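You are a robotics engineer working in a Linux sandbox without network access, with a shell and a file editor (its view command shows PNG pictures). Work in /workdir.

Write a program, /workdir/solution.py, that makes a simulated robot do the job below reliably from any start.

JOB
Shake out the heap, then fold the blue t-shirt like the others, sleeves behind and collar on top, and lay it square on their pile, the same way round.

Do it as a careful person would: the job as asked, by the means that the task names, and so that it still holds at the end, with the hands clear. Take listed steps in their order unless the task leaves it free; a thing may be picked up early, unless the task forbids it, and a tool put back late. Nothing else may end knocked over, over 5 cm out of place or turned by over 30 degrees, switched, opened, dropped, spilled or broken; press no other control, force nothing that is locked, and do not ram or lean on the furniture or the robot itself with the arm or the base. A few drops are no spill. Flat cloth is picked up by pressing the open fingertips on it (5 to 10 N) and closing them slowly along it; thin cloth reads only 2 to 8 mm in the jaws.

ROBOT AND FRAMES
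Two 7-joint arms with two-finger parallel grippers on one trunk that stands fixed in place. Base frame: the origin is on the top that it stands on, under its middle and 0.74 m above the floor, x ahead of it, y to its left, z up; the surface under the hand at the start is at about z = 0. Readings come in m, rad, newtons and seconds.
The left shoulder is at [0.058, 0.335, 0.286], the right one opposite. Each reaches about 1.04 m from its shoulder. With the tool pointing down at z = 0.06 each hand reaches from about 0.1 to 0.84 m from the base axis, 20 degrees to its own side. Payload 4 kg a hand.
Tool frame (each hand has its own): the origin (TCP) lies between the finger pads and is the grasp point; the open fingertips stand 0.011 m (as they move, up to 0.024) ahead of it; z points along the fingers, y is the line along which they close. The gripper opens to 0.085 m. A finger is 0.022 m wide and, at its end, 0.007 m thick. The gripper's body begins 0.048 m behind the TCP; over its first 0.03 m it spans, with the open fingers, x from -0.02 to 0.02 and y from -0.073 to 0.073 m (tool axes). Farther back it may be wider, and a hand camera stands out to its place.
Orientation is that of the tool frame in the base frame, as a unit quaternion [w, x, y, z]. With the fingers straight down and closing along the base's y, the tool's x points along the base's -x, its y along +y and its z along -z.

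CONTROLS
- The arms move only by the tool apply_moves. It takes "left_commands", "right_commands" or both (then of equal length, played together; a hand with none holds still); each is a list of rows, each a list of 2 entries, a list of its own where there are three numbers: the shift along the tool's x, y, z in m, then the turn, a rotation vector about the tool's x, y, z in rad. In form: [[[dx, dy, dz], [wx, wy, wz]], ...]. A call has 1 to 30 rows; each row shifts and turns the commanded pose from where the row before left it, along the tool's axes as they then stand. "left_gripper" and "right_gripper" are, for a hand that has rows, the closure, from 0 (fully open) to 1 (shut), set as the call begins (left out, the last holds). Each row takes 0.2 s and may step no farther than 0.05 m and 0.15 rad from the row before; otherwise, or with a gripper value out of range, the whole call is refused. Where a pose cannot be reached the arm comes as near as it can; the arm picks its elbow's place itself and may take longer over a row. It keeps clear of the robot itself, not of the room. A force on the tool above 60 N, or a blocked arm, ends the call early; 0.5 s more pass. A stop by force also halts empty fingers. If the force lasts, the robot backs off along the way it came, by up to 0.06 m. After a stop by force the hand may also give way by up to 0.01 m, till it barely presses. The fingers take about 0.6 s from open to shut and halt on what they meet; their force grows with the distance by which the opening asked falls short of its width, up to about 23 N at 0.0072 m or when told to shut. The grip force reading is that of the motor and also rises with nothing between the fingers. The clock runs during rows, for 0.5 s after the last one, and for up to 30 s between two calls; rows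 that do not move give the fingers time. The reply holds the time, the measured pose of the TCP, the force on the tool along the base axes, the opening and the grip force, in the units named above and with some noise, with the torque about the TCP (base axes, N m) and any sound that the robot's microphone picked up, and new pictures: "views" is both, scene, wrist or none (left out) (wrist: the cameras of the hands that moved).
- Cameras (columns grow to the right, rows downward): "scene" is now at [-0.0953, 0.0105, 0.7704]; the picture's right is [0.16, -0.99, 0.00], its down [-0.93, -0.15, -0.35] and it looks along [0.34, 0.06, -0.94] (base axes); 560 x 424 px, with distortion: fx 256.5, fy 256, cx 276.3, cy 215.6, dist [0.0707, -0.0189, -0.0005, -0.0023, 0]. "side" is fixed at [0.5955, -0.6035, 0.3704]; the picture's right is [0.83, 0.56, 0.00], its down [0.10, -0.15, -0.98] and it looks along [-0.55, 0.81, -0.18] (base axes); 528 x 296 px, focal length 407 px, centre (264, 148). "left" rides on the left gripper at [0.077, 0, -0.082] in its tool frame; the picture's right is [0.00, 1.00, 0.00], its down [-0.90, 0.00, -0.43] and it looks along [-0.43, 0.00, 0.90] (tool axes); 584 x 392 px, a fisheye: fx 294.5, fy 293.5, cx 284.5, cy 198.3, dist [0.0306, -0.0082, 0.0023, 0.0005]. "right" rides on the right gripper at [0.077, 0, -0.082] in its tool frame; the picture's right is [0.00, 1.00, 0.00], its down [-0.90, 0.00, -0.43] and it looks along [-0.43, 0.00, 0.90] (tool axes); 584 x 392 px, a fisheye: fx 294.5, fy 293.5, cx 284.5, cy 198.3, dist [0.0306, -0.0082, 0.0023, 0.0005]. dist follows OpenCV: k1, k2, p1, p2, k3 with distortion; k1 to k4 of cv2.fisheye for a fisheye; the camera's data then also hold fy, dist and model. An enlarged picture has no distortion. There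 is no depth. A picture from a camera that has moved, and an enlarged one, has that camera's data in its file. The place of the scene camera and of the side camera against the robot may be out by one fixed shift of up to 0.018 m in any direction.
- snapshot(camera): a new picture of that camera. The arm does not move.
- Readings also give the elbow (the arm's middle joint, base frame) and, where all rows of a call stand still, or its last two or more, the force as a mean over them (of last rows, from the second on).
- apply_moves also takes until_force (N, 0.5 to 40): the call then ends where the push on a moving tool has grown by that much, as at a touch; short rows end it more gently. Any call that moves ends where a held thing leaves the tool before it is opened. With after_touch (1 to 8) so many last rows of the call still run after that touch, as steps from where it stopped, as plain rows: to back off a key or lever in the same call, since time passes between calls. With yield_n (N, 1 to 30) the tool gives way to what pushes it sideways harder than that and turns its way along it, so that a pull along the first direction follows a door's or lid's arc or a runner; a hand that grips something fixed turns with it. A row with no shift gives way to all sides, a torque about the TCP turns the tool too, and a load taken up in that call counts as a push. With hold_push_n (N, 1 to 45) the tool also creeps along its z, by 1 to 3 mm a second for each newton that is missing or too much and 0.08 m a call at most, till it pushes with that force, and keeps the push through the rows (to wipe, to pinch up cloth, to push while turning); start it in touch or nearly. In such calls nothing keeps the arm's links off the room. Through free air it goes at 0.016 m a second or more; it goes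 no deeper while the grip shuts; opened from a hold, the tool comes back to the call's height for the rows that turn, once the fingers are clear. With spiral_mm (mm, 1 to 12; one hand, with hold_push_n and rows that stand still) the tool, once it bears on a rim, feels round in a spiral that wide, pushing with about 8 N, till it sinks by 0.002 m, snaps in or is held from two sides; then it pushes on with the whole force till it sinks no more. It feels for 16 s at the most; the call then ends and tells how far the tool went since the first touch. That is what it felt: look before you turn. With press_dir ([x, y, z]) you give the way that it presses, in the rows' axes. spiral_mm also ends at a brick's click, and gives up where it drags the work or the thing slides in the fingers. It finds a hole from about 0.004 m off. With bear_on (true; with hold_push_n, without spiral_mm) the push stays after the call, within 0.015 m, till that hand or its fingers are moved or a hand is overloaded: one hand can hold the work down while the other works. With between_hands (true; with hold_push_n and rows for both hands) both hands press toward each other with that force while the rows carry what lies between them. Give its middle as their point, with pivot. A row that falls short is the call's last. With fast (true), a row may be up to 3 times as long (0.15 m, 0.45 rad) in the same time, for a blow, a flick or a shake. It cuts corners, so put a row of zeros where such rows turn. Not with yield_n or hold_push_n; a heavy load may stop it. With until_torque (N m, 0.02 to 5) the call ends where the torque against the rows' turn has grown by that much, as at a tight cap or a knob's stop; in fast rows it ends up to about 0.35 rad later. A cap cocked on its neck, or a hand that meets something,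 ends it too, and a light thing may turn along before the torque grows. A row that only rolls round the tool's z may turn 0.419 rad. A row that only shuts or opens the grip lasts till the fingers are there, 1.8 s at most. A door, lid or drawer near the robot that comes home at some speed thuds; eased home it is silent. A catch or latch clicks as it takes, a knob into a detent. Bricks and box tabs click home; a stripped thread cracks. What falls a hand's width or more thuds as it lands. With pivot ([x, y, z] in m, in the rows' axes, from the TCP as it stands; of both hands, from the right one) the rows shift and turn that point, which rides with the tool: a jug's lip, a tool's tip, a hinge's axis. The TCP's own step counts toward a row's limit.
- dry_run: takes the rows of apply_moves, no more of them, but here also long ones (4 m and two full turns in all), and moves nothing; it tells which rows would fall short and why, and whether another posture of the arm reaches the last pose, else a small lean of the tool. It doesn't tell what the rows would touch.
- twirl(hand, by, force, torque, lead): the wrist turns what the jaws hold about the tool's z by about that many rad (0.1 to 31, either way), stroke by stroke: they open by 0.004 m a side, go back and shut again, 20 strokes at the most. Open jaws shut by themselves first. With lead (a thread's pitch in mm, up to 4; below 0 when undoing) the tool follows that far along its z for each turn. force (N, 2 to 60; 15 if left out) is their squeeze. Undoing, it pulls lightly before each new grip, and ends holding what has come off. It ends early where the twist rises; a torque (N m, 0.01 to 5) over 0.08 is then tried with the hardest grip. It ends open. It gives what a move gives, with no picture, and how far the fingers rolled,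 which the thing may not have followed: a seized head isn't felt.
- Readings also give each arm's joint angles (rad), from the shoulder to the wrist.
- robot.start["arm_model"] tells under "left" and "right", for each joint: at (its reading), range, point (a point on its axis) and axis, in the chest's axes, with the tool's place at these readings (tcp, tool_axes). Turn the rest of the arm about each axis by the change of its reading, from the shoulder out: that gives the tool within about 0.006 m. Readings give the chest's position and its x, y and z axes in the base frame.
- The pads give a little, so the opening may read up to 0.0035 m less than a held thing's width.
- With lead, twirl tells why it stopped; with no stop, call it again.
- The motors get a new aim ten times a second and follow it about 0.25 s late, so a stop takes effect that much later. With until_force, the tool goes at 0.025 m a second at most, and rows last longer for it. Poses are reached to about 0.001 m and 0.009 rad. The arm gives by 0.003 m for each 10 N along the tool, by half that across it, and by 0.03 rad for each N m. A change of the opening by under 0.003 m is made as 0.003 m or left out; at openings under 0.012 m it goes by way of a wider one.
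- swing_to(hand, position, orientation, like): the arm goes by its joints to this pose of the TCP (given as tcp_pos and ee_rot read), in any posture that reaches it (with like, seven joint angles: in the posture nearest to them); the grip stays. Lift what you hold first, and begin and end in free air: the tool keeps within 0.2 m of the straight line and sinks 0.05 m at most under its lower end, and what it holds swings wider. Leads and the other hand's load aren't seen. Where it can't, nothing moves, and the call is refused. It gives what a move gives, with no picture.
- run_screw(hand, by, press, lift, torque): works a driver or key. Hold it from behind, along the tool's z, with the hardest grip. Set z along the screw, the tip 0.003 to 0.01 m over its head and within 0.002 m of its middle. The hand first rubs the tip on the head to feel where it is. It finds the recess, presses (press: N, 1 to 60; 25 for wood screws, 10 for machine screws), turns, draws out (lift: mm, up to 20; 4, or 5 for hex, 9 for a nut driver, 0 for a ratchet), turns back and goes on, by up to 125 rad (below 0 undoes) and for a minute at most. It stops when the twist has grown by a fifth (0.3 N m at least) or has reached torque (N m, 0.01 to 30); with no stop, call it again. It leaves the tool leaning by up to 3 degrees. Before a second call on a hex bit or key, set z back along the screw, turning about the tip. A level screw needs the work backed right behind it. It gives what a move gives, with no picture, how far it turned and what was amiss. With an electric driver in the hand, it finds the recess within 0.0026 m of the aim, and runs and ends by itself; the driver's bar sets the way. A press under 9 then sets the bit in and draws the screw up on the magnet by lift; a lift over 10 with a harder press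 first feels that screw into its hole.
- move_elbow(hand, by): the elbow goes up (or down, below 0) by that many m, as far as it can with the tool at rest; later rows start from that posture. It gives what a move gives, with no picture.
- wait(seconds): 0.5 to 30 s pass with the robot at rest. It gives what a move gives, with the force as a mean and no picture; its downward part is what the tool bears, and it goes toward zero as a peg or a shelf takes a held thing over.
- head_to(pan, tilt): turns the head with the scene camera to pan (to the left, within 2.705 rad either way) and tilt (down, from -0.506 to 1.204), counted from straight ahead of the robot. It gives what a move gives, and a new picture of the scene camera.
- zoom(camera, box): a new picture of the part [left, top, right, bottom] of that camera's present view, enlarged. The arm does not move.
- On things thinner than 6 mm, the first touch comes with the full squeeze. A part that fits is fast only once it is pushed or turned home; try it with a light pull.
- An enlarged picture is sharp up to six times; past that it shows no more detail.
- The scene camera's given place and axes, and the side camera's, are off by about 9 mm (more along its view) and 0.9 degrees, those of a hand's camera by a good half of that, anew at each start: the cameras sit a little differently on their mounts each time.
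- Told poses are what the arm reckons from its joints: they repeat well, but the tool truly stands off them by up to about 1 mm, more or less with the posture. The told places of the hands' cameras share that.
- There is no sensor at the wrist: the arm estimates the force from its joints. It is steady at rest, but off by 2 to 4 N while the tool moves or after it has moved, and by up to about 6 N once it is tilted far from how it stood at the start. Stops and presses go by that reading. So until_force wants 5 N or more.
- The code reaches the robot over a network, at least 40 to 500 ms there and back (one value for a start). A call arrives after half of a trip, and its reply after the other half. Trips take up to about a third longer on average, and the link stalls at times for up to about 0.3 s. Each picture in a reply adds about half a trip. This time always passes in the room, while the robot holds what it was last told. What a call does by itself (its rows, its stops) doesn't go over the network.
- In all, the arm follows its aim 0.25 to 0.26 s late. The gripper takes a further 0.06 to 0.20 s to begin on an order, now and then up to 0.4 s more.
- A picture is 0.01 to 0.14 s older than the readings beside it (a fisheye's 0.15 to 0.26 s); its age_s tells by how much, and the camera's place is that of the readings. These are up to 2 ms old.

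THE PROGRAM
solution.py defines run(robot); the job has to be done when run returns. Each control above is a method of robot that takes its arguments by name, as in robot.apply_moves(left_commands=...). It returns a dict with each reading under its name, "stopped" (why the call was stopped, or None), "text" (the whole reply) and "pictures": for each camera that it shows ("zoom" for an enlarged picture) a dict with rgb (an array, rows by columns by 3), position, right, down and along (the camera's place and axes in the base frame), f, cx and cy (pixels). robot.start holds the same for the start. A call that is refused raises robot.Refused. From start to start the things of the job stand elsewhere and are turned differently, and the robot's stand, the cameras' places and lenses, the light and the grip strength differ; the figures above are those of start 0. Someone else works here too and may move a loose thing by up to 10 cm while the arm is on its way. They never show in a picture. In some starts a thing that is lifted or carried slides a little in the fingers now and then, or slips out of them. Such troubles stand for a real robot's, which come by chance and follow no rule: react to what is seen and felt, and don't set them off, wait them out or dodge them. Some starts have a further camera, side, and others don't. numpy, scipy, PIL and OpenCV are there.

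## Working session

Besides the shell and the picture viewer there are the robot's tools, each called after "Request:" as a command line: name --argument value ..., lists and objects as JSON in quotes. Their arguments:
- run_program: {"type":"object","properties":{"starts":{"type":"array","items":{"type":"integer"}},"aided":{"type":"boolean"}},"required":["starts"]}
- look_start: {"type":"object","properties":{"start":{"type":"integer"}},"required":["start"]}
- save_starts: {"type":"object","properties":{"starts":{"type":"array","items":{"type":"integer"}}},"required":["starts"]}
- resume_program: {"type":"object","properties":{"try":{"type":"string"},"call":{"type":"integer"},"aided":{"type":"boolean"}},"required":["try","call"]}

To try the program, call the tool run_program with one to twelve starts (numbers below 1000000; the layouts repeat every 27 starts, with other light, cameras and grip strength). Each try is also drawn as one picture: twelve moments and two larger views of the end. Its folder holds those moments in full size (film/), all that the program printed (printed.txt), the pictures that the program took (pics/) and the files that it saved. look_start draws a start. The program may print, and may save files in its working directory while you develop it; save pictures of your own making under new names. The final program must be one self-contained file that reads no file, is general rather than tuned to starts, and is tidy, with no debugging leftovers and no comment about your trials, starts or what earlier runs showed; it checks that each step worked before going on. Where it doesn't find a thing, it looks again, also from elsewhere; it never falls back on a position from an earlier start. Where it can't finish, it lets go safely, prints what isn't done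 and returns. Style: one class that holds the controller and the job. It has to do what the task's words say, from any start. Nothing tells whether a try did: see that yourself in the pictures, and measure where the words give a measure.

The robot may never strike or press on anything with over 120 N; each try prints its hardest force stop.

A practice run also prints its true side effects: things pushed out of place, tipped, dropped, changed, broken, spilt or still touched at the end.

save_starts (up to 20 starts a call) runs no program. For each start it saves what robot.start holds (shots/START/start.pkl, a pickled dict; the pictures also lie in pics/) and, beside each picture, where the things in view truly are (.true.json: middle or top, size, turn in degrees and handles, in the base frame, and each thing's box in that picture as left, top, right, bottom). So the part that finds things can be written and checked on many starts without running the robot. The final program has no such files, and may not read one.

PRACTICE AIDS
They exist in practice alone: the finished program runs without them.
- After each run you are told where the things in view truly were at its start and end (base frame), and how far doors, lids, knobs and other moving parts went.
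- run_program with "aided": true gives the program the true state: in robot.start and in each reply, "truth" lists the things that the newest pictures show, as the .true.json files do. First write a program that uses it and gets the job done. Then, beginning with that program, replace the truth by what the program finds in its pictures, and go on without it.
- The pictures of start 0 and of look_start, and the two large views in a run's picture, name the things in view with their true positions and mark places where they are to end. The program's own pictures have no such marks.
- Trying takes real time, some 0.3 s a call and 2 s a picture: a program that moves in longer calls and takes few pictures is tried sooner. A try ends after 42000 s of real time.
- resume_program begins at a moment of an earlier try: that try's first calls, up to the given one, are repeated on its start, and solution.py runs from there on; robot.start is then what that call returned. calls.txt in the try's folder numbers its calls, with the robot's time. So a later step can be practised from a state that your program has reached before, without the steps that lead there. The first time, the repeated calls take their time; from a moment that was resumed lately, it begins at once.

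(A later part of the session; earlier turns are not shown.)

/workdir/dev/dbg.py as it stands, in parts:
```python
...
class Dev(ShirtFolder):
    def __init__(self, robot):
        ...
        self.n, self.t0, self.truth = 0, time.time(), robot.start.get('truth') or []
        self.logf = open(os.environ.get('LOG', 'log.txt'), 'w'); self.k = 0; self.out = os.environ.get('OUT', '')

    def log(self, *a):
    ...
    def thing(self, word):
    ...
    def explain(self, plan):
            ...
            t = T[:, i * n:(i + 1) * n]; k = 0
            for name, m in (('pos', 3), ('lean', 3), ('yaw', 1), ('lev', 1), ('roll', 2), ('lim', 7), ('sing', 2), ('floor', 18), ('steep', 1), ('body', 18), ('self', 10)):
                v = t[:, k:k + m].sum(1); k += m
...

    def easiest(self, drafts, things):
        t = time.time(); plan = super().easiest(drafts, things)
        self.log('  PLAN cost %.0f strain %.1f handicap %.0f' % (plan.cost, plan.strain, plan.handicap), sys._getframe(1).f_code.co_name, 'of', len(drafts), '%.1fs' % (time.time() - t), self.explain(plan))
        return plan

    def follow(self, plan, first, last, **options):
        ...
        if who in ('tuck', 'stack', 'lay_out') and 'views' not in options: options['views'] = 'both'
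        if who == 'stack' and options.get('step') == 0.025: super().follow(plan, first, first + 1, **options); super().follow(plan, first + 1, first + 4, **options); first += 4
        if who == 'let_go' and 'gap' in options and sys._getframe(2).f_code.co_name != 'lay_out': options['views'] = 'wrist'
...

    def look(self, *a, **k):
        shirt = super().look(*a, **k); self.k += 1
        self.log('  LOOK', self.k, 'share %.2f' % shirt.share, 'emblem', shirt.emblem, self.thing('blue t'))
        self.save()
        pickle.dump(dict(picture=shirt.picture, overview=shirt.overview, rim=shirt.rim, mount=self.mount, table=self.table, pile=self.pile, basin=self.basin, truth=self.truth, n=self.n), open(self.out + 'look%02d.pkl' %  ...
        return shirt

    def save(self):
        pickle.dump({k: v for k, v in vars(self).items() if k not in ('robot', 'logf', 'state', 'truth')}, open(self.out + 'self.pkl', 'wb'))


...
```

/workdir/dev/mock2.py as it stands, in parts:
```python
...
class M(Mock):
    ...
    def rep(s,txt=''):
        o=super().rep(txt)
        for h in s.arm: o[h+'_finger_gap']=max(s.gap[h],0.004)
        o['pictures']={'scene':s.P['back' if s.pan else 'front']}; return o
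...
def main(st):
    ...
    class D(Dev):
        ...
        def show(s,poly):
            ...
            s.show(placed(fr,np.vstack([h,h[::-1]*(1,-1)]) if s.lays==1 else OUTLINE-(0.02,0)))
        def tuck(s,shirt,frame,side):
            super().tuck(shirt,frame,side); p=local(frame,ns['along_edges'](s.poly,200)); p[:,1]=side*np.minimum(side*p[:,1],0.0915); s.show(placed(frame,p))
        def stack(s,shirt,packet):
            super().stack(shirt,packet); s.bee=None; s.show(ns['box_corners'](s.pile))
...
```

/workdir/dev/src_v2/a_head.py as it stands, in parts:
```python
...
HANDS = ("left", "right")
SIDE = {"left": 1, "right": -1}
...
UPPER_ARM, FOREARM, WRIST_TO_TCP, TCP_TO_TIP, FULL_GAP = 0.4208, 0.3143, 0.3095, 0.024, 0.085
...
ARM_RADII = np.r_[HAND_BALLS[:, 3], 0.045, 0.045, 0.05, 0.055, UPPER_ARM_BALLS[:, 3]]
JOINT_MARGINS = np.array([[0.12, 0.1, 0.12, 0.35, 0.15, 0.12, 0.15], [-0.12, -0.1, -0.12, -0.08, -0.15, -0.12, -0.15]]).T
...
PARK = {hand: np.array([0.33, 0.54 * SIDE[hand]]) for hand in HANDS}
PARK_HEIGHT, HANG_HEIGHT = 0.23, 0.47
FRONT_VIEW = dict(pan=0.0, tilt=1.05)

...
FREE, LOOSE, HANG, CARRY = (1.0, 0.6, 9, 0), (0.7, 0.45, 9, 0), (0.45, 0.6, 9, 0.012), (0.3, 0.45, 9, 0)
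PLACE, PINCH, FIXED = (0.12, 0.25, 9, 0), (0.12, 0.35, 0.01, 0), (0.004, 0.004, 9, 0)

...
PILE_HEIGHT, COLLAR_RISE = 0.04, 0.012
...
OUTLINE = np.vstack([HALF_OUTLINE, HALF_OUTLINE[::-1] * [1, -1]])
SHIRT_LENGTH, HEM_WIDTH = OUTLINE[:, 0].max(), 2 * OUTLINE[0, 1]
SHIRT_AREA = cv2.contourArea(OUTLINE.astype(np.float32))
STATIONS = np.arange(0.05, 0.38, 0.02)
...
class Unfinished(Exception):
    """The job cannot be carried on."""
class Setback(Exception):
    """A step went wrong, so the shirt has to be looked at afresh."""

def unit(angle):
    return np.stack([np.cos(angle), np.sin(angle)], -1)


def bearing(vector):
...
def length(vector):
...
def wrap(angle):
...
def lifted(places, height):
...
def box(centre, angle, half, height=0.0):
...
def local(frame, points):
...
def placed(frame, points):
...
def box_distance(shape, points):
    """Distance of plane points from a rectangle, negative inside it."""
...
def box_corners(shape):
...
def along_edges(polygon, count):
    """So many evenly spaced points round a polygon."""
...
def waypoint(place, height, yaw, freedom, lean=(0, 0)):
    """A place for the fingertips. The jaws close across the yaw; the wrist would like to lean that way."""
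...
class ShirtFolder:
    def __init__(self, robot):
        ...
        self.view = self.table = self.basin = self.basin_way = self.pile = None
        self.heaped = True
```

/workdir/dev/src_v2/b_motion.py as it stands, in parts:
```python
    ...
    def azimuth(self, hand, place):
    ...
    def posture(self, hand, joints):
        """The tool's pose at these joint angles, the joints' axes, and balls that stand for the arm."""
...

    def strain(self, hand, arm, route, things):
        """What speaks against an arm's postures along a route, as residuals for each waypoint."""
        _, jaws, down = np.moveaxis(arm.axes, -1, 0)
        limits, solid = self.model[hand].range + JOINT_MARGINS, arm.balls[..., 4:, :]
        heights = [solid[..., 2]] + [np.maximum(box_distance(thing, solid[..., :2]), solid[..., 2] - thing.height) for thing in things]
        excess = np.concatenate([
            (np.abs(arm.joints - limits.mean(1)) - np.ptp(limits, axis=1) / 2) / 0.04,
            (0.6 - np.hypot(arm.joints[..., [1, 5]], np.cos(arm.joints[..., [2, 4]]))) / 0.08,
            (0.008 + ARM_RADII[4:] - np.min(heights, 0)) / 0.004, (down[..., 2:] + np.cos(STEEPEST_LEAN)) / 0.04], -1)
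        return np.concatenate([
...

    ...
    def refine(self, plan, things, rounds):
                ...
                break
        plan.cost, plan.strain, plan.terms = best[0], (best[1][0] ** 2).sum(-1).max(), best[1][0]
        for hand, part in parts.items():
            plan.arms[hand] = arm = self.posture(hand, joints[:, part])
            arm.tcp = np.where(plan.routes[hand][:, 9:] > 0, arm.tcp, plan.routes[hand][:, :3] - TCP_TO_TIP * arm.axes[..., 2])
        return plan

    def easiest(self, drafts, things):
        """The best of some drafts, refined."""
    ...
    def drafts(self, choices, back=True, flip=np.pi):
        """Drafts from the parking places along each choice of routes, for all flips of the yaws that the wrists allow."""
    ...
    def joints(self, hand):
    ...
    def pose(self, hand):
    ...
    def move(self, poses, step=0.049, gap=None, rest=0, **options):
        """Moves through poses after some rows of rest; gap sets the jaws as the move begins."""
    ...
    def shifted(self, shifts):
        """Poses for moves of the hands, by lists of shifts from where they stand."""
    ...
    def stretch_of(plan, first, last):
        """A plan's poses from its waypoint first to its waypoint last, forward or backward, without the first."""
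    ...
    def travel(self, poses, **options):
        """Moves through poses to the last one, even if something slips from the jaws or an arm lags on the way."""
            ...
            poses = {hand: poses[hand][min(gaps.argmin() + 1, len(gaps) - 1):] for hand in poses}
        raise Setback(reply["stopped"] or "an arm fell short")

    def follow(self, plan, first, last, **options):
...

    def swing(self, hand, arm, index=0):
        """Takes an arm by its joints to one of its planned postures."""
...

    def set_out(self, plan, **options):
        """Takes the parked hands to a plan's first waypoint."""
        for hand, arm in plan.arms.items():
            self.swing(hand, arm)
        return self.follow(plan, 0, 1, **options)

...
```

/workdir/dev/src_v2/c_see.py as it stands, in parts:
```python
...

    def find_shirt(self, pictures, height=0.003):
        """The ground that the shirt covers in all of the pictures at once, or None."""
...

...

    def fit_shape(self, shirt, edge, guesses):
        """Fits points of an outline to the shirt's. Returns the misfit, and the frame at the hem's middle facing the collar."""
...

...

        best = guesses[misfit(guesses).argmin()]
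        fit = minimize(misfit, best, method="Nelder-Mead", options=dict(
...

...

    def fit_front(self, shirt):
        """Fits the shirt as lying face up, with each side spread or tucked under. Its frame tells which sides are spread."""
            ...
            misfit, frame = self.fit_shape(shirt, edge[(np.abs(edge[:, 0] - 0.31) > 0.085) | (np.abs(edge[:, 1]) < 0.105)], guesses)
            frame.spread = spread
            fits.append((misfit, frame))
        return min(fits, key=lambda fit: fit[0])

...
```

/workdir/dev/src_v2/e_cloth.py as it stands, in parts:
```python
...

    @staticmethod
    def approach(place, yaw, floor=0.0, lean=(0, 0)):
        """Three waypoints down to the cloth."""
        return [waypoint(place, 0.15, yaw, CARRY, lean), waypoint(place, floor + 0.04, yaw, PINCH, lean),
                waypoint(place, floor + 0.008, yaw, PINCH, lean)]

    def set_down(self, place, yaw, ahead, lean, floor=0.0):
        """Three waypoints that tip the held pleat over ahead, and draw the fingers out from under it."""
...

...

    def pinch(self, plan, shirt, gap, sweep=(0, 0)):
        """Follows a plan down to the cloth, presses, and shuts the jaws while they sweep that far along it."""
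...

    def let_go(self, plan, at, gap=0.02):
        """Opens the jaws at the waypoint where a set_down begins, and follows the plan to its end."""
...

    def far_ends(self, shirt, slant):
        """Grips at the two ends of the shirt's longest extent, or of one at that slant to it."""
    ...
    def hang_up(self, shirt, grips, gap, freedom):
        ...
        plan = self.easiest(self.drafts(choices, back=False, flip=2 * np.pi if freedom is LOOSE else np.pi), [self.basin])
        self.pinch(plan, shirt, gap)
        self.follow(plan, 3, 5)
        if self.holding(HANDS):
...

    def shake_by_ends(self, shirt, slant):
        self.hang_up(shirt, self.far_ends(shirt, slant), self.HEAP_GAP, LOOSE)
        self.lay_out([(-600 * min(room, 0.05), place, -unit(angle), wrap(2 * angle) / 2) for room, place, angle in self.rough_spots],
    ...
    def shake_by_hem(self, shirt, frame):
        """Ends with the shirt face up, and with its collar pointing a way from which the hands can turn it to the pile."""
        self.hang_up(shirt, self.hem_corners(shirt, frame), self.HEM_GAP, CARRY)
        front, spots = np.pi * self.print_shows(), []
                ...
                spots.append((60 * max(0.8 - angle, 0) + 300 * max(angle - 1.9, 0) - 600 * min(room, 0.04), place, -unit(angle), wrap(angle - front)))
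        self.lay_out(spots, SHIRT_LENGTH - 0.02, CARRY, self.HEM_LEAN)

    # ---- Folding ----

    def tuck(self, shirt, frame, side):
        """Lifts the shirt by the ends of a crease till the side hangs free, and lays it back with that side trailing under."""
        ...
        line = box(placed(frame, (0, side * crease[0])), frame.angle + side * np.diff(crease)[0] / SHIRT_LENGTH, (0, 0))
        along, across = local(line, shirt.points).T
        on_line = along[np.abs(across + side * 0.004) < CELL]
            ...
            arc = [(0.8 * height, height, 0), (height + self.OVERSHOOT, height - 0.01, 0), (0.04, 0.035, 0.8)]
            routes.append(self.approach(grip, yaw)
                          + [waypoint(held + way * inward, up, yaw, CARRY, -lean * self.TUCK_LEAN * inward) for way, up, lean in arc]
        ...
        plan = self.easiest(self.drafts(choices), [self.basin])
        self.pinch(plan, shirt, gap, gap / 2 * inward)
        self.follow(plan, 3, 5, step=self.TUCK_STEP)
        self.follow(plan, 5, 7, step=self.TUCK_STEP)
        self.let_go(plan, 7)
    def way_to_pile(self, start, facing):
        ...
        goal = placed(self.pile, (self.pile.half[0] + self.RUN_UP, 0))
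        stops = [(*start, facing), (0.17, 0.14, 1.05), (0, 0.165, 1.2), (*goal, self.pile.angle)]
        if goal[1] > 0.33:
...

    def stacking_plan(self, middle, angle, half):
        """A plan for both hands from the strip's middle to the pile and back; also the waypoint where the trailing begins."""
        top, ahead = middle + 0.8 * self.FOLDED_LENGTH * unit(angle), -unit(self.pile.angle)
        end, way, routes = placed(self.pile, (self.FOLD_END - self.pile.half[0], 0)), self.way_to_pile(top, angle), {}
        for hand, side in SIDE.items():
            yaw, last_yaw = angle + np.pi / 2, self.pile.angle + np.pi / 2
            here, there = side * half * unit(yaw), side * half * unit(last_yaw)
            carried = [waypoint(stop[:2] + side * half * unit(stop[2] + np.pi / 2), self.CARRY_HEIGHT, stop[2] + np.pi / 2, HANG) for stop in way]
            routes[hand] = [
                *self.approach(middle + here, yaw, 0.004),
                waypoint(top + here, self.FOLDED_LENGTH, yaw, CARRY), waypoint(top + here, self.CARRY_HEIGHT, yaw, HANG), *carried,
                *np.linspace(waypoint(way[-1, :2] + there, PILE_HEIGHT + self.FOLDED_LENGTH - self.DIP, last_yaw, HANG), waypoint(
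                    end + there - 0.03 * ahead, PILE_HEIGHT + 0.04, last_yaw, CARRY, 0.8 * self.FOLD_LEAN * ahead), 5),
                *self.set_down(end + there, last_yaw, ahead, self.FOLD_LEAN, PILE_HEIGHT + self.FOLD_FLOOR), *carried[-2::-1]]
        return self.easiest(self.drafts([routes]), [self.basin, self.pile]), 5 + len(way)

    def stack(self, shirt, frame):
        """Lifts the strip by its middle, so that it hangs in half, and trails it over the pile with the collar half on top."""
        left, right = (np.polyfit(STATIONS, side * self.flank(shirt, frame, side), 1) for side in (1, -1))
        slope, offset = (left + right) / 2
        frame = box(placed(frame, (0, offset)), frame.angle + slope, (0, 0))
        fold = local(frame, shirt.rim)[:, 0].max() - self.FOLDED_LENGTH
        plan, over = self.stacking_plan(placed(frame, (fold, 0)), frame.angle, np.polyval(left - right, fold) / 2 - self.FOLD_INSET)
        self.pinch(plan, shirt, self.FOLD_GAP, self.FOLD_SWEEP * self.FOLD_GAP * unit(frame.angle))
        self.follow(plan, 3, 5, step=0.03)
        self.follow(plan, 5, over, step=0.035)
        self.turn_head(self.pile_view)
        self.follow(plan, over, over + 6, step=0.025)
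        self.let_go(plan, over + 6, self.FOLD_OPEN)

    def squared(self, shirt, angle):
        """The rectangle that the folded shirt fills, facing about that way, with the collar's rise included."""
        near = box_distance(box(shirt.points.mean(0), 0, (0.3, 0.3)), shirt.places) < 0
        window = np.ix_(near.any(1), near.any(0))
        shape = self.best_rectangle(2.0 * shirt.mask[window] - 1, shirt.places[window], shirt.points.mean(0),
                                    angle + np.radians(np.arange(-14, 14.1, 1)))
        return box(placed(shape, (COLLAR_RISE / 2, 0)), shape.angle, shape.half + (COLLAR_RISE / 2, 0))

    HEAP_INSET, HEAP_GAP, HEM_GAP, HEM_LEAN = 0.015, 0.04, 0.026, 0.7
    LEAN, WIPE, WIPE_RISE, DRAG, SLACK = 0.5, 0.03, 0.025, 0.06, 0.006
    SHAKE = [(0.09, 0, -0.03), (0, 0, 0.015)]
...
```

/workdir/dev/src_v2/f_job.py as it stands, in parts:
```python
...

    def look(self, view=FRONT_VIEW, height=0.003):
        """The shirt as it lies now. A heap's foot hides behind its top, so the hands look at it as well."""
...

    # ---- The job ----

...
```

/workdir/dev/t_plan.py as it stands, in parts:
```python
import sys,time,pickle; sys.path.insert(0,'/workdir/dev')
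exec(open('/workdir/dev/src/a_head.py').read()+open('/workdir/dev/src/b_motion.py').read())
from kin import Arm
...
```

```bash
cd /workdir/dev; cat > ed.py <<'EOF'
def sub(fn,a,b,n=1):
    p=fn if '/' in fn or not fn[1]=='_' else '/workdir/dev/src/'+fn
    s=open(p).read(); assert s.count(a)>=1,(fn,a); assert n==0 or s.count(a)==n,(fn,a,s.count(a)); open(p,'w').write(s.replace(a,b))
def between(fn,a,b,new):
    p=fn if '/' in fn or not fn[1]=='_' else '/workdir/dev/src/'+fn
    s=open(p).read(); i=s.index(a); j=s.index(b,i+1) if b else len(s); open(p,'w').write(s[:i]+new+s[j:])
EOF
python3 - <<'EOF'
from ed import *
sub('a_head.py','''def unit(angle):''','''class Blocked(Setback):
    """A step cannot be done with the shirt where it lies."""


def unit(angle):''')
sub('a_head.py','''        self.heaped = True
''','''        self.tucked = None
''')
sub('b_motion.py','''    def strain(self, hand, arm, route, things):''','''    @staticmethod
    def headroom(balls, things):
        """How far each ball of an arm is from the things and, unless it stands for a finger, from the table."""
        gaps = [np.maximum(box_distance(thing, balls[..., :2]), balls[..., 2] - thing.height) for thing in things]
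        return np.min(gaps + [balls[..., 2] + np.where(np.arange(len(ARM_RADII)) < 4, 1, 0.008)], 0) - ARM_RADII

    def strain(self, hand, arm, route, things):''')
sub('b_motion.py','''        limits, solid = self.model[hand].range + JOINT_MARGINS, arm.balls[..., 4:, :]
        heights = [solid[..., 2]] + [np.maximum(box_distance(thing, solid[..., :2]), solid[..., 2] - thing.height) for thing in things]
''','''        limits = self.model[hand].range + JOINT_MARGINS
''')
sub('b_motion.py','''(0.008 + ARM_RADII[4:] - np.min(heights, 0)) / 0.004, (down''','''(0.016 - self.headroom(arm.balls, things)) / 0.004, (down''')
sub('b_motion.py','''        plan.cost, plan.strain, plan.terms = best[0], (best[1][0] ** 2).sum(-1).max(), best[1][0]
        for hand, part in parts.items():
            plan.arms[hand] = arm = self.posture(hand, joints[:, part])
            arm.tcp = np.where(plan.routes[hand][:, 9:] > 0, arm.tcp, plan.routes[hand][:, :3] - TCP_TO_TIP * arm.axes[..., 2])
''','''        plan.cost, plan.strain, plan.terms, plan.clear = best[0], (best[1][0] ** 2).sum(-1).max(), best[1][0], True
        for hand, part in parts.items():
            plan.arms[hand] = arm = self.posture(hand, joints[:, part])
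            miss = (plan.routes[hand][:, :3] - TCP_TO_TIP * arm.axes[..., 2] - arm.tcp) * (plan.routes[hand][:, 9:] == 0)
            arm.tcp = arm.tcp + miss
            plan.clear &= length(miss).max() < 0.02 and self.headroom(arm.balls + miss[:, None], things).min() > 0.004
''')
sub('b_motion.py','''        raise Setback(reply["stopped"] or "an arm fell short")''','''        raise Blocked(reply["stopped"] or "an arm fell short")''')
sub('b_motion.py','''    def swing(self, hand, arm, index=0):''','''    def retrace(self, plan, first, last):
        """Goes back to a plan's waypoint first, from wherever the hands stand on the way to its waypoint last."""
        poses = self.stretch_of(plan, last, first)
        nearest = np.max([length([tcp for tcp, _ in poses[hand]] - self.pose(hand)[0]) for hand in poses], 0).argmin()
        self.travel({hand: poses[hand][nearest:] for hand in poses}, step=0.035)

    def swing(self, hand, arm, index=0):''')
sub('b_motion.py','''        """Takes the parked hands to a plan's first waypoint."""
''','''        """Takes the parked hands to a plan's first waypoint."""
        if not plan.clear:
            raise Blocked("there is no room for the hands")
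''')
# hem fit
between('c_see.py','''        best = guesses[misfit(guesses).argmin()]''','''    def fit_front''','''        misfits, fits = misfit(guesses), []
        while np.isfinite(misfits).any() and len(fits) < tries:
            best = guesses[misfits.argmin()]
            misfits[np.abs(wrap(guesses[:, 2] - best[2])) < 0.4] = np.inf
            fit = minimize(misfit, best, method="Nelder-Mead", options=dict(
                initial_simplex=best + np.vstack([np.zeros(3), np.diag([0.01, 0.01, 0.05])]), xatol=3e-4, fatol=1e-5))
            fits.append((fit.fun, box(fit.x[:2], wrap(fit.x[2]), (0, 0))))
        return min(fits, key=lambda fit: fit[0], default=(np.inf, None))

    def fit_hem(self, shirt):
        """Fits the shirt's lower part, however the rest lies. An edge that the print comes near to is a fold, not the hem."""
        edge, rim = along_edges(OUTLINE, 90), shirt.rim[::3]
        one, other = (rim[i] for i in np.nonzero(np.abs(length(rim[:, None] - rim) - HEM_WIDTH + 0.01) < 0.025))
        guesses = np.c_[(one + other) / 2, bearing(other - one) + np.pi / 2]
        if shirt.emblem is not None:
            guesses = guesses[((shirt.emblem - guesses[:, :2]) * unit(guesses[:, 2])).sum(1) > 0.1]
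        return self.fit_shape(shirt, edge[edge[:, 0] < 0.16], guesses, 4)

''')
sub('c_see.py','def fit_shape(self, shirt, edge, guesses):','def fit_shape(self, shirt, edge, guesses, tries=1):')
sub('c_see.py','''            frame.spread = spread
''','''            frame.spread, frame.filled = spread, shirt.share * SHIRT_AREA / cv2.contourArea(edge.astype(np.float32))
''')
sub('c_see.py','def find_shirt(self, pictures, height=0.003):','def find_shirt(self, pictures, height=0.006):')

between('e_cloth.py','''    @staticmethod
    def approach''','''    def set_down''','''    @staticmethod
    def approach(place, yaw, gap, floor=0.0):
        """Three waypoints down to the cloth. Open fingers are shorter than shut ones."""
        return [waypoint(place, floor + 0.15, yaw, CARRY), waypoint(place, floor + 0.04, yaw, PINCH),
                waypoint(place, floor + 0.009 - 0.013 * (gap / FULL_GAP) ** 2, yaw, PINCH)]

''')
between('e_cloth.py','''    def pinch(''','''    def let_go''','''    def pinch(self, plan, shirt, gap, sweep=(0, 0), at=1):
        """Follows a plan down the approach at that waypoint, presses, and shuts the jaws while they sweep along the cloth."""
        self.set_out(plan, gap=gap)
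        if at > 1:
            self.follow(plan, 1, at)
        if self.has_moved(self.blue, shirt.overview, self.follow(plan, at, at + 1, views="scene")["pictures"]["scene"]):
            raise Setback("the shirt has been moved")
        self.follow(plan, at + 1, at + 2, step=0.02)
        still, press = {hand: [] for hand in plan.hands}, dict(hold_push_n=7)
        for _ in range(4):
            self.move(still, rest=3, **press)
            if all(self.state[hand + "_force"][2] > 3.5 for hand in plan.hands):
                break
        self.move(self.shifted({hand: [np.r_[sweep, 0]] * 2 for hand in plan.hands}), step=0.008, gap=0, **press)
        if not self.holding(plan.hands):
            self.move(still, rest=2, **press)
        self.check_hold(plan.hands)

    def check_hold(self, hands):
        if not self.holding(hands):
            raise Setback("the cloth is not in the jaws")

''')
between('e_cloth.py','''    def far_ends''','''        self.pinch(plan, shirt, gap)
''','''    def far_ends(self, shirt, aslant):
        """Grips at the two ends of the shirt's longest extent, or of the longest that lies well aslant to it."""
        chords = (shirt.rim[::2, None] - shirt.rim[::2]).reshape(-1, 2)
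        longest = bearing(chords[length(chords).argmax()])
        if aslant:
            longest = bearing(chords[(length(chords) * (np.abs(np.sin(bearing(chords) - longest)) > 0.55)).argmax()])
        frame = box(shirt.points.mean(0), longest, (0, 0))
        for _ in range(1 if aslant else 2):
            along, across = local(frame, shirt.points).T
            ends = placed(frame, [[end - sense * self.HEAP_INSET, across[sense * (end - along) < 0.014].mean()]
                                  for sense, end in ((1, along.max()), (-1, along.min()))])
            frame.angle = bearing(ends[0] - ends[1])
        return ends

    def hem_corners(self, shirt, frame):
        rim, grips = local(frame, shirt.rim), []
        for side in (1, -1):
            corner = rim[(rim @ (-1, side) - 10 * np.maximum(length(rim - OUTLINE[0] * (1, side)) - 0.05, 0)).argmax()]
            grips.append(corner + (self.HEM_INSET, -side * (self.HEM_GAP / 2 - self.HEM_OUT)))
        return placed(frame, grips)

    def hanging_plan(self, grips, gap, freedom, roll):
        """A plan that lifts the shirt by two places; with no roll the jaws close across the line between them."""
        span, choices = length(grips[0] - grips[1]), []
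        for pair in (grips, grips[::-1]):
            line = bearing(pair[0] - pair[1])
            turn = wrap(np.pi / 2 - line)
            if abs(turn) < 1.9:
                yaws = {hand: line + roll + np.pi * (hand == "left") for hand in HANDS}
                choices.append({hand: self.approach(grip, yaws[hand], gap) + [waypoint(grip, 0.12, yaws[hand], CARRY), waypoint(
                    self.middle + (0, SIDE[hand] * span / 2), HANG_HEIGHT, yaws[hand] + turn, freedom, (0, 0.15 * SIDE[hand]))]
                    for hand, grip in zip(HANDS, pair)})
        return self.easiest(self.drafts(choices, back=False, flip=2 * np.pi if freedom is LOOSE and not roll else np.pi), [self.basin])

    def hang_up(self, shirt, grips, gap, freedom, roll):
        """Lifts the shirt by two places, draws it taut and shakes it."""
        span, plan = length(grips[0] - grips[1]), self.hanging_plan(grips, gap, freedom, roll)
        if not plan.clear:
            plan = self.hanging_plan(grips, gap, freedom, np.pi / 2 - roll)
''')
sub('e_cloth.py','''    def shake_by_ends(self, shirt, slant):
        self.hang_up(shirt, self.far_ends(shirt, slant), self.HEAP_GAP, LOOSE)''','''    def shake_by_ends(self, shirt, aslant):
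        self.tucked = None
        self.hang_up(shirt, self.far_ends(shirt, aslant), self.HEAP_GAP, LOOSE, 0)''')
sub('e_cloth.py','''self.HEM_GAP, CARRY)''','''self.HEM_GAP, CARRY, np.pi / 2)''')
sub('e_cloth.py','''        self.lay_out(spots, SHIRT_LENGTH - 0.02, CARRY, self.HEM_LEAN)
''','''        self.lay_out(spots, SHIRT_LENGTH - 0.02, CARRY, self.HEM_LEAN)
        self.tucked = set()
''')
between('e_cloth.py','''    def tuck(''','''        along, across = local(line''','''    def tuck(self, shirt, frame):
        """Lifts the shirt by the ends of a crease till a side hangs free, and lays it back with that side trailing under."""
        side = frame.spread[0]
        crease = np.median(self.flank(shirt, frame, side)[STATIONS < 0.22]) - self.FLAP
        line = box(placed(frame, (0, side * crease)), frame.angle, (0, 0))
''')
sub('e_cloth.py','routes.append(self.approach(grip, yaw)','routes.append(self.approach(grip, yaw, gap)')
sub('e_cloth.py','''        self.pinch(plan, shirt, gap, gap / 2 * inward)
''','''        self.pinch(plan, shirt, gap, gap / 2 * inward)
        self.tucked.add(side)
''')
between('e_cloth.py','''    def stacking_plan''','''    def squared''','''    def stacking_plan(self, middle, angle, half):
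        """A plan for both hands from the strip's middle to the pile and back; also the waypoint where the trailing begins."""
        drop, ahead = self.FOLDED_LENGTH - self.FOLD_GAP / 2, -unit(self.pile.angle)
        top, end = middle + 0.9 * drop * unit(angle), placed(self.pile, (self.FOLD_END + self.FOLD_GAP / 2 - self.pile.half[0], 0))
        way, routes, taut = self.way_to_pile(top, angle), {}, half + self.FOLD_TAUT
        for hand, side in SIDE.items():
            yaw, last_yaw = angle + np.pi / 2, self.pile.angle + np.pi / 2
            here, there = side * taut * unit(yaw), side * taut * unit(last_yaw)
            carried = [waypoint(stop[:2] + side * taut * unit(stop[2] + np.pi / 2), self.CARRY_HEIGHT, stop[2] + np.pi / 2, HANG) for stop in way]
            routes[hand] = [
                *self.approach(middle + side * half * unit(yaw), yaw, self.FOLD_GAP, 0.002),
                waypoint(top + here, drop + 0.02, yaw, CARRY), waypoint(top + here, self.CARRY_HEIGHT, yaw, HANG), *carried,
                *np.linspace(waypoint(way[-1, :2] + there, PILE_HEIGHT + drop - self.DIP, last_yaw, HANG), waypoint(
                    end + there - 0.03 * ahead, PILE_HEIGHT + 0.04, last_yaw, CARRY, 0.8 * self.FOLD_LEAN * ahead), 5),
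                *self.set_down(end + there, last_yaw, ahead, self.FOLD_LEAN, PILE_HEIGHT + self.FOLD_FLOOR), *carried[-2::-1]]
        return self.easiest(self.drafts([routes]), [self.basin, self.pile]), 5 + len(way)

    def stack(self, shirt, frame):
        """Lifts the strip by its middle, so that it hangs in half, and trails it over the pile with the collar half on top."""
        self.locate_pile()
        self.turn_head(FRONT_VIEW)
        left, right = (np.polyfit(STATIONS, side * self.flank(shirt, frame, side), 1) for side in (1, -1))
        slope, offset = (left + right) / 2
        frame = box(placed(frame, (0, offset)), frame.angle + slope, (0, 0))
        fold = local(frame, shirt.rim)[:, 0].max() - self.FOLDED_LENGTH
        plan, over = self.stacking_plan(placed(frame, (fold, 0)), frame.angle, np.polyval(left - right, fold) / 2 - self.FOLD_INSET)
        self.pinch(plan, shirt, self.FOLD_GAP, self.FOLD_SWEEP * self.FOLD_GAP * unit(frame.angle))
        try:
            for first, last, step in ((3, 5, 0.03), (5, over, 0.035), (over, over + 6, 0.025)):
                self.check_hold(HANDS)
                self.follow(plan, first, last, step=step)
        except Setback:
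            self.retrace(plan, 4, over + 6)
            raise
        self.let_go(plan, over + 6, self.FOLD_OPEN)

    def fetch(self, shirt):
        """Brings the shirt back to the middle of the table with one hand, from the pile or from where it has fallen."""
        self.tucked = None
        grip, choices = shirt.points[self.outside(shirt, shirt.points).argmin()], []
        stops = np.array([self.middle] + [stop for stop in (*PASSAGE, (-0.17, 0.29)) if stop[0] > grip[0] - 0.06] + [grip])
        for hand in HANDS:
            yaws = np.unwrap(self.azimuth(hand, stops)) + np.pi
            way = [waypoint(stop, FETCH_HEIGHT, yaw, ROAM) for stop, yaw in zip(stops, yaws)]
            down = self.approach(grip, yaws[-1], self.HEAP_GAP, PILE_HEIGHT * (box_distance(self.pile, grip) < 0.02))
            choices.append({hand: [*way, *down, down[0], *way[::-1], waypoint(self.middle, 0.1, yaws[0], LOOSE), way[0]]})
        plan, at = self.easiest(self.drafts(choices, flip=np.pi / 2), [self.basin]), len(stops) + 1
        try:
            self.pinch(plan, shirt, self.HEAP_GAP, at=at)
        except Setback:
            self.retrace(plan, 0, at + 2)
            raise
        self.follow(plan, at + 2, len(plan.keys) - 3, step=0.035)
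        self.let_go(plan, len(plan.keys) - 3, self.HEAP_GAP)

''')
sub('e_cloth.py','''stops = [(*start, facing), (0.17, 0.14, 1.05), (0, 0.165, 1.2), (*goal, self.pile.angle)]''','''stops = [(*start, facing), (*PASSAGE[0], 1.05), (*PASSAGE[1], 1.2), (*goal, self.pile.angle)]''')
between('e_cloth.py','''    HEAP_INSET, HEAP_GAP''',None,'''    HEAP_INSET, HEAP_GAP, HEM_GAP, HEM_OUT, HEM_INSET, HEM_LEAN = 0.015, 0.04, 0.038, 0.005, 0.017, 0.7
    LEAN, WIPE, WIPE_RISE, DRAG, SLACK = 0.5, 0.03, 0.025, 0.06, 0.006
    SHAKE = [(0.09, 0, -0.03), (0, 0, 0.015)]
    WIDTH, FLAP, TUCK_GAP, TUCK_INSET, TUCK_CLEAR, TUCK_LEAN, TUCK_END, TUCK_STEP, OVERSHOOT, TAUT = 0.162, 0.072, 0.036, 0.016, 0.005, 0.5, 0.0, 0.025, 0.028, 0.002
    FOLDED_LENGTH, FOLD_INSET, FOLD_GAP, FOLD_SWEEP, FOLD_END, FOLD_LEAN, FOLD_FLOOR, FOLD_OPEN, FOLD_TAUT = 0.228, 0.014, 0.06, 0.5, -0.012, 0.5, 0.006, 0.03, 0.003
    CARRY_HEIGHT, RUN_UP, DIP = 0.28, 0.012, 0.0
''')
sub('a_head.py','''PARK_HEIGHT, HANG_HEIGHT = 0.23, 0.47
''','''PARK_HEIGHT, HANG_HEIGHT, FETCH_HEIGHT = 0.23, 0.47, 0.38
PASSAGE = ((0.17, 0.14), (0, 0.165))
''')
sub('a_head.py','''PLACE, PINCH, FIXED = (0.12, 0.25, 9, 0), (0.12, 0.35, 0.01, 0), (0.004, 0.004, 9, 0)''','''PLACE, PINCH, FIXED, ROAM = (0.12, 0.25, 9, 0), (0.12, 0.35, 0.01, 0), (0.004, 0.004, 9, 0), (1.5, 0.6, 9, 0.025)''')

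between('f_job.py','''    def look(''','''    # ---- The job''','''    def locate_pile(self):
        """Looks at the pile afresh, and farther round if it is not where it was."""
        for pan in (0, -0.5, 0.5):
            overview = self.turn_head(dict(self.pile_view, pan=min(self.pile_view["pan"] + pan, 2.7)))
            pile = self.find_pile(self.enlarged(overview, lifted(box_corners(box(self.pile.centre, 0, (0.22, 0.22))), 0)))
            if pile:
                self.pile = pile
                return
        raise Unfinished("the pile of folded shirts is not to be seen")

    def look(self, view=FRONT_VIEW, height=0.006):
        """The shirt as it lies now, or None. A heap's foot hides behind its top, so the hands look at it as well."""
        for _ in range(3):
            overview = self.turn_head(view)
            shirt = self.find_shirt([overview], height)
            if shirt is None or view is FRONT_VIEW and shirt.points[:, 0].mean() < 0.05:
                return None
            pictures = [self.enlarged(overview, lifted(box_corners(box(
                (shirt.rim.min(0) + shirt.rim.max(0)) / 2, 0, np.ptp(shirt.rim, axis=0) / 2 + 0.02)), height))]
            if shirt.share < 0.35 and view is FRONT_VIEW:
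                pictures += self.close_ups(shirt.points.mean(0), 1)
                if self.has_moved(self.blue, overview, self.picture("scene")):
                    continue
            shirt = self.find_shirt(pictures, height)
            if shirt:
                shirt.overview, shirt.picture = overview, pictures[0]
                return shirt
        return None

    def look_behind(self):
        for view in (self.pile_view, *(dict(pan=pan, tilt=1.2) for pan in (1.0, 2.7, -1.0, -2.0, 0.0))):
            shirt = self.look(view, PILE_HEIGHT + 0.012)
            if shirt:
                return shirt
        raise Unfinished("the blue shirt is not to be seen")

''')
open('src/f_job.py','a').write('''
    def lies_neatly(self, shirt):
        """The shirt's frame if it lies flat and face up, with no side folded but those that were tucked; else None."""
        if self.tucked is None or shirt.emblem is None:
            return None
        misfit, frame = self.fit_front(shirt)
        if misfit < 0.008 and frame.filled > 0.91 and {*frame.spread, *self.tucked} == {1, -1}:
            return frame
        return None

    def next_step(self, barred, rough_shakes):
        """Looks at the shirt, and returns the step that suits it with that step's arguments."""
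        shirt = self.look()
        if shirt is None:
            return self.fetch, self.look_behind()
        steps, frame = [], self.lies_neatly(shirt)
        if frame:
            steps.append((self.tuck if frame.spread else self.stack, shirt, frame))
        misfit, frame = self.fit_hem(shirt)
        if misfit < 0.009:
            steps.append((self.shake_by_hem, shirt, frame))
        steps += [(self.shake_by_ends, shirt, rough_shakes % 3 > 0), (self.fetch, shirt)]
        for step in steps:
            if step[0] not in barred:
                return step
        raise Unfinished("the hands cannot get at the shirt")

    def fold_and_stack(self, steps):
        barred, rough_shakes = [], 0
        for _ in range(steps):
            step, *arguments = self.next_step(barred, rough_shakes)
            rough_shakes = rough_shakes + 1 if step == self.shake_by_ends else 0
            try:
                step(*arguments)
                if step == self.stack:
                    return True
                barred = []
            except Setback as setback:
                barred += [step] * isinstance(setback, Blocked)
                self.park()
        return False
''')
sub('dbg.py',"('floor', 18)","('floor', 22)")
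sub('dbg.py',"""'%.1fs' % (time.time() - t), self.explain""","""'%.1fs' % (time.time() - t), 'clear' if plan.clear else 'NOTCLEAR', self.explain""")
sub('dbg.py',"""        shirt = super().look(*a, **k); self.k += 1
""","""        shirt = super().look(*a, **k)
        if shirt is None: self.log('  LOOK none'); return None
        self.k += 1
""")
sub('dbg.py',"""    def save(self):""","""    def next_step(self, *a):
        step = super().next_step(*a); shirt = step[1]
        m, fr = self.fit_front(shirt) if shirt.emblem is not None else (1, None)
        self.log('  FRONT %.4f' % m, fr)
        if fr and m < 0.009: self.log('  FLANKS', [self.flank(shirt, fr, s).round(3).tolist() for s in (1, -1)])
        h = self.fit_hem(shirt); self.log('  HEM %.4f' % h[0], h[1]); self.log('  STEP', step[0].__name__)
        self.story.append('%.2f/%.0f/%.2f/%.0f %s' % (shirt.share, 1000 * min(m, 0.099), fr.filled if fr else 0, 1000 * min(h[0], 0.099), step[0].__name__.split('_')[-1]))
        if step[0] == self.stack: self.story.append(str((2 * self.squared(shirt, fr.angle).half).round(3)))
        return step

    def park(self):
        e = sys.exc_info()[1]
        if e: self.log('  SETBACK', e); self.story.append(str(e)[:40])
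        super().park()

    def save(self):""")
sub('dbg.py',"self.k = 0;","self.k = 0; self.story = [];")
sub('dbg.py',"""        if who == 'stack' and options.get('step') == 0.025: super()""","""        if who == 'stack' and options.get('step') == 0.025: self.turn_head(self.pile_view); super()""")
EOF
cat > x2.py <<'EOF'

VARIANTS = [dict(FLAP=0.069), dict(FLAP=0.075, HEM_OUT=-0.003), dict(FLAP=0.069, FOLD_GAP=0.08, HEM_GAP=0.03, HEM_OUT=0.006),
            dict(FLAP=0.075, FOLD_GAP=0.08, RUN_UP=0.0), dict(FOLD_GAP=0.048, HEM_GAP=0.046, HEM_OUT=0.01), dict(FLAP=0.08, WIDTH=0.15)]
ORDER = [54, 56, 58, 62, 57, 100]


def trial(f, robot):
    V = VARIANTS[ORDER.index(f.st) if f.st in ORDER else f.st % 6]; vars(f).update(V); f.log(V)
    f.survey(); f.log('table', f.table, 'pile', f.pile)
    f.make_room(); f.log('basin', f.basin, f.thing('basin'), 'middle', f.middle, 'spots', [(round(float(r), 3), p.round(2).tolist(), round(np.degrees(a))) for r, p, a in f.flat_spots])
    try:
        if f.fold_and_stack(7):
            shirt = f.look_behind(); p = local(f.pile, shirt.rim)
            f.story.append('on pile %s %s' % (p.min(0).round(3), p.max(0).round(3))); f.log('  ONPILE', f.k)
            if time.time() - f.t0 < 4700:
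                f.fold_and_stack(3)
                f.look()
    finally:
        print(f.story); f.log(f.story)
        f.park(); f.restore_basin()
EOF
./build.sh dbg.py x2.py; python3 t_hem.py; cat t_stack3.py; cat all2.sh
```

```text
from t_stack import *
V=eval(sys.argv[2])
for st,a,m in eval(sys.argv[1]):
    f=dev(st); vars(f).update(V)
    p,over=f.stacking_plan(np.array(m),np.radians(a),0.074); print(st,over,p.keys,p.cost,f.explain(p))
    r,l=p.arms['right'],p.arms['left']
    for k in range(p.keys[over-3],p.keys[over+6]+1):
        g=length(r.balls[k,:18,None]-f.body[:,:3])-ARM_RADII[:18,None]-f.body[:,3]; i,j=np.unravel_index(g.argmin(),g.shape)
        g2=length(r.balls[k,:,None]-l.balls[k])-ARM_RADII[:,None]-ARM_RADII; i2,j2=np.unravel_index(g2.argmin(),g2.shape)
        print(k,p.routes['right'][k,:4].round(2),(r.tcp[k]+0.024*r.axes[k,:,2]-p.routes['right'][k,:3]).round(3),r.joints[k].round(1),'wr',r.points[k,5].round(2),'cam',r.axes[k,:,0].round(1),'body %.3f'%g.min(),i,f.body[j,:3].round(2),'arm %.3f'%g2.min(),i2,j2,'l',l.joints[k].round(1))
#!/bin/bash
export OMP_NUM_THREADS=1 OPENBLAS_NUM_THREADS=1
one(){ for st in "$@"; do out=$(python3 mock2.py $st | grep -E "ERR|^\[" | grep -vE "on pile"); echo "$st $(grep 'PLAN cost' /tmp/mock$st.txt | grep -v close_ups | awk '{printf "%s:%s ",substr($8,1,3),$3}') short $(grep -c SHORT /tmp/mock$st.txt) miss $(grep -c MISS /tmp/mock$st.txt) $(grep LAID /tmp/mock$st.txt | tail -1) hcp $(grep 'PLAN.*lay_out' /tmp/mock$st.txt | tail -1 | awk '{print $7}') $out"; done; }
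one 0 1 2 3 4 5 6 7 9 11 13 > /tmp/o1 & one 16 19 20 24 25 26 54 60 61 73 > /tmp/o2; wait; cat /tmp/o1 /tmp/o2
```

View /tmp/a.png

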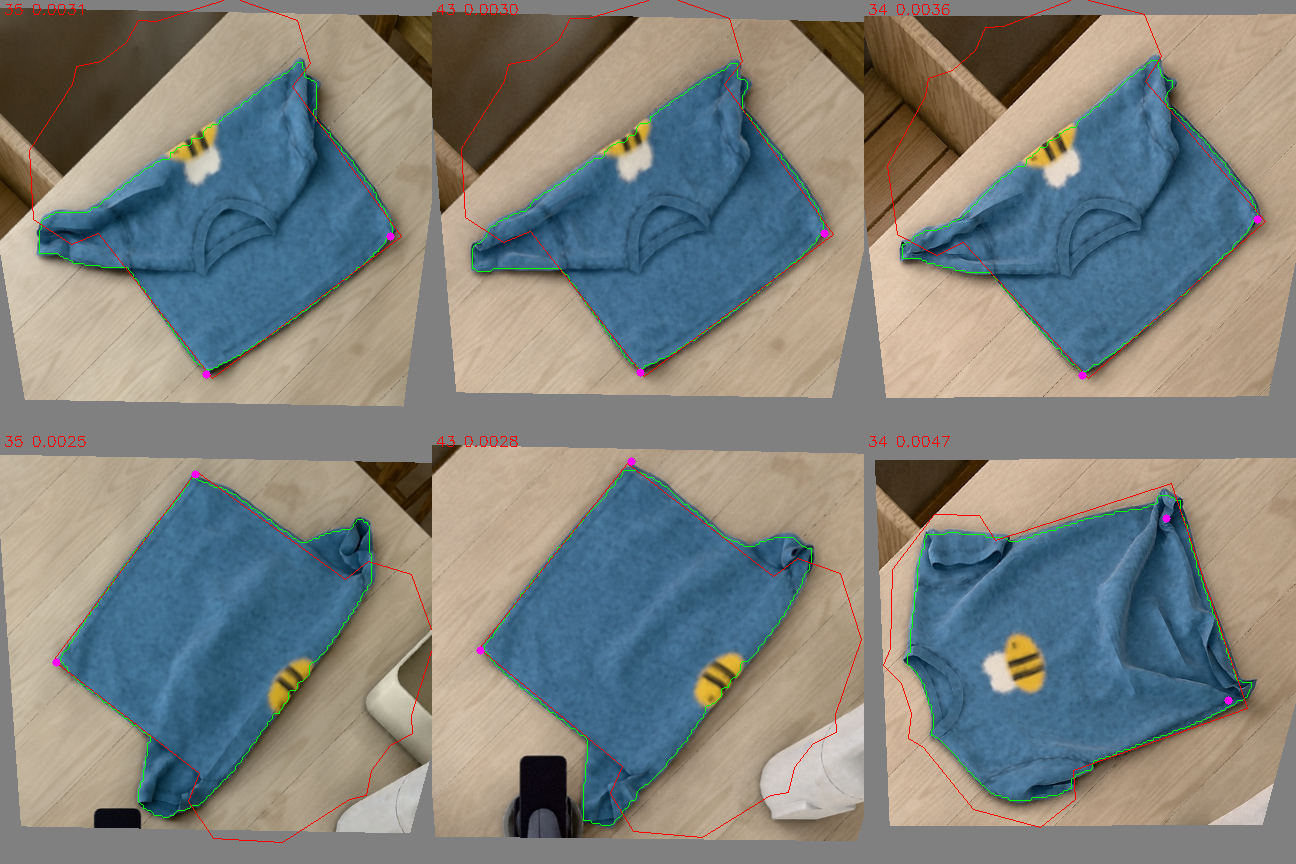

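```bash
cd /workdir/dev; cat mock0.py | head -70; python3 - <<'EOF'
from ed import *
sub('mock2.py','''        def tuck(s,shirt,frame,side):
            super().tuck(shirt,frame,side); p=local(frame,ns['along_edges'](s.poly,200)); p[:,1]=side*np.minimum(side*p[:,1],0.0915); s.show(placed(frame,p))
''','''        def tuck(s,shirt,frame):
            super().tuck(shirt,frame); side=frame.spread[0]; p=local(frame,ns['along_edges'](s.poly,200)); p[:,1]=side*np.minimum(side*p[:,1],s.WIDTH/2); s.show(placed(frame,p))
        def locate_pile(s): pass
        def fetch(s,shirt):
            super().fetch(shirt); s.lays=0; s.show(s.middle+unit(np.arange(0,6.28,0.2))*[0.078,0.115])
''')
sub('mock2.py','''        for h in s.arm: o[h+'_finger_gap']=max(s.gap[h],0.004)''','''        for h in s.arm: o[h+'_finger_gap']=max(s.gap[h],0.004); o[h+'_force']=[0,0,7]''')
EOF
cat > all2.sh <<'EOF'
#!/bin/bash
export OMP_NUM_THREADS=1 OPENBLAS_NUM_THREADS=1
one(){ for st in "$@"; do out=$(python3 mock2.py $st | grep -E "ERR|^\[" | sed -E 's/[0-9.]+\/[0-9]+\/[0-9.]+\/[0-9]+ //g; s/on pile [^,]*,//' | tr -d "',"); echo "$st $(grep 'PLAN cost' /tmp/mock$st.txt | grep -v close_ups | awk '{printf "%s:%s%s ",substr($8,1,3),$3,($12=="clear"?"":"!")}') short $(grep -c SHORT /tmp/mock$st.txt) miss $(grep -c MISS /tmp/mock$st.txt) $(grep LAID /tmp/mock$st.txt | sed -n 2p) $out"; done; }
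A=($@); [ $# = 0 ] && A=(0 1 2 3 4 5 6 7 8 9 10 11 12 13 14 15 16 17 18 19 20 21 22 24 25); n=$(( (${#A[@]}+1)/2 ))
one ${A[@]:0:$n} > /tmp/o1 & one ${A[@]:$n} > /tmp/o2; wait; cat /tmp/o1 /tmp/o2
EOF
time ./all2.sh 2 3
```

```text
import pickle, json, sys, os, numpy as np
from kin import *
class Refused(Exception): pass
class Mock:
    Refused=Refused
    def __init__(s,st):
        s.start=pickle.load(open(f'/workdir/shots/{st%27}/start.pkl','rb'))
        s.start['truth']=json.load(open(f'/workdir/shots/{st%27}/pics/000_scene.true.json'))['things']
        s.arm={h:Arm(s.start,h) for h in ('left','right')}; s.q={h:np.array(s.start[h+'_joint angles']) for h in s.arm}; s.t=0; s.hook=None
    def rep(s,txt=''):
        o=dict(clock=round(s.t,1),stopped=None,text='clock\n'+txt if txt else 'clock',pictures={})
        for h in s.arm:
            p,R,P,A=s.arm[h].fk(s.q[h]); x=Rot.from_matrix(R).as_quat()
            o.update({h+'_tcp_pos':p.round(4).tolist(),h+'_ee_rot':x[[3,0,1,2]].tolist(),h+'_force':0,h+'_finger_gap':0,h+'_finger_force':0,h+'_joint angles':s.q[h].round(2).tolist()})
        if s.hook: s.hook(s,o)
        return o
    def apply_moves(s,**kw):
        txt=''
        for h in s.arm:
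            rows=kw.get(h+'_commands')
            if rows is None: continue
            assert 1<=len(rows)<=30; n=len(rows); k=3 if kw.get('fast') else 1
            p,R,_,_=s.arm[h].fk(s.q[h])
            for i,(d,w) in enumerate(rows):
                assert np.linalg.norm(d)<=0.05*k and np.linalg.norm(w)<=0.15*k
                p=p+R@d; R=R@Rot.from_rotvec(w).as_matrix()
                s.q[h],e1,e2=s.arm[h].ik(p,R,s.q[h])
                if e1>0.002 or e2>0.01: txt+=f'SHORT {h} row {i} {e1:.3f} {e2:.3f} {s.q[h].round(2)}\n'
        s.t+=0.2*n+0.8
        return s.rep(txt)
    def swing_to(s,hand,position,orientation,like=None):
        s.q[hand],e1,e2=s.arm[hand].ik(np.array(position),Rot.from_quat(np.array(orientation)[[1,2,3,0]]).as_matrix(),like); s.t+=3
        return s.rep('SHORT swing' if e1>0.002 or e2>0.01 else '')
    def head_to(s,**k): s.t+=2; return s.rep()
    def wait(s,seconds): s.t+=seconds; return s.rep()
    def zoom(s,**k): return dict(text='clock')
    snapshot=zoom
if __name__=='__main__':
    ns={}; exec(open('/workdir/solution.py').read(),ns)
    for st in sys.argv[1:]:
        os.environ['ST']=st; m=Mock(int(st))
        def hook(s,o):
            if s.t>22:
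                a,b=(0.65,0.22) if st in('19','73') else (0.25,0.68)
                o['truth']=[dict(name='shirt',own_corners=[[b,0.03,0],[b,-0.27,0],[a,0.1,0],[a,-0.34,0]],neck=[a,-0.12,0],lies_open=1,top_z=0)]
        m.hook=hook
        ns['run'](m)
2 bas:6 han:20 lay:31 han:11 lay:65 tuc:20 tuc:15 sta:68 fet:22 han:11 lay:21 han:11 lay:44 bas:6  short 0 miss 0   LAID 0.23 -0.19 53 [ends hem tuck tuck stack [0.432 0.162]  fetch ends hem]
3 bas:5 han:22 lay:23 han:10 lay:79 tuc:18 tuc:10 sta:53 fet:14 han:11 lay:20 han:10 lay:79 bas:5  short 0 miss 0   LAID 0.42 -0.33 113 [ends hem tuck tuck stack [0.432 0.162]  fetch ends hem]
real	0m25.138s
user	0m45.678s
sys	0m0.952s
```

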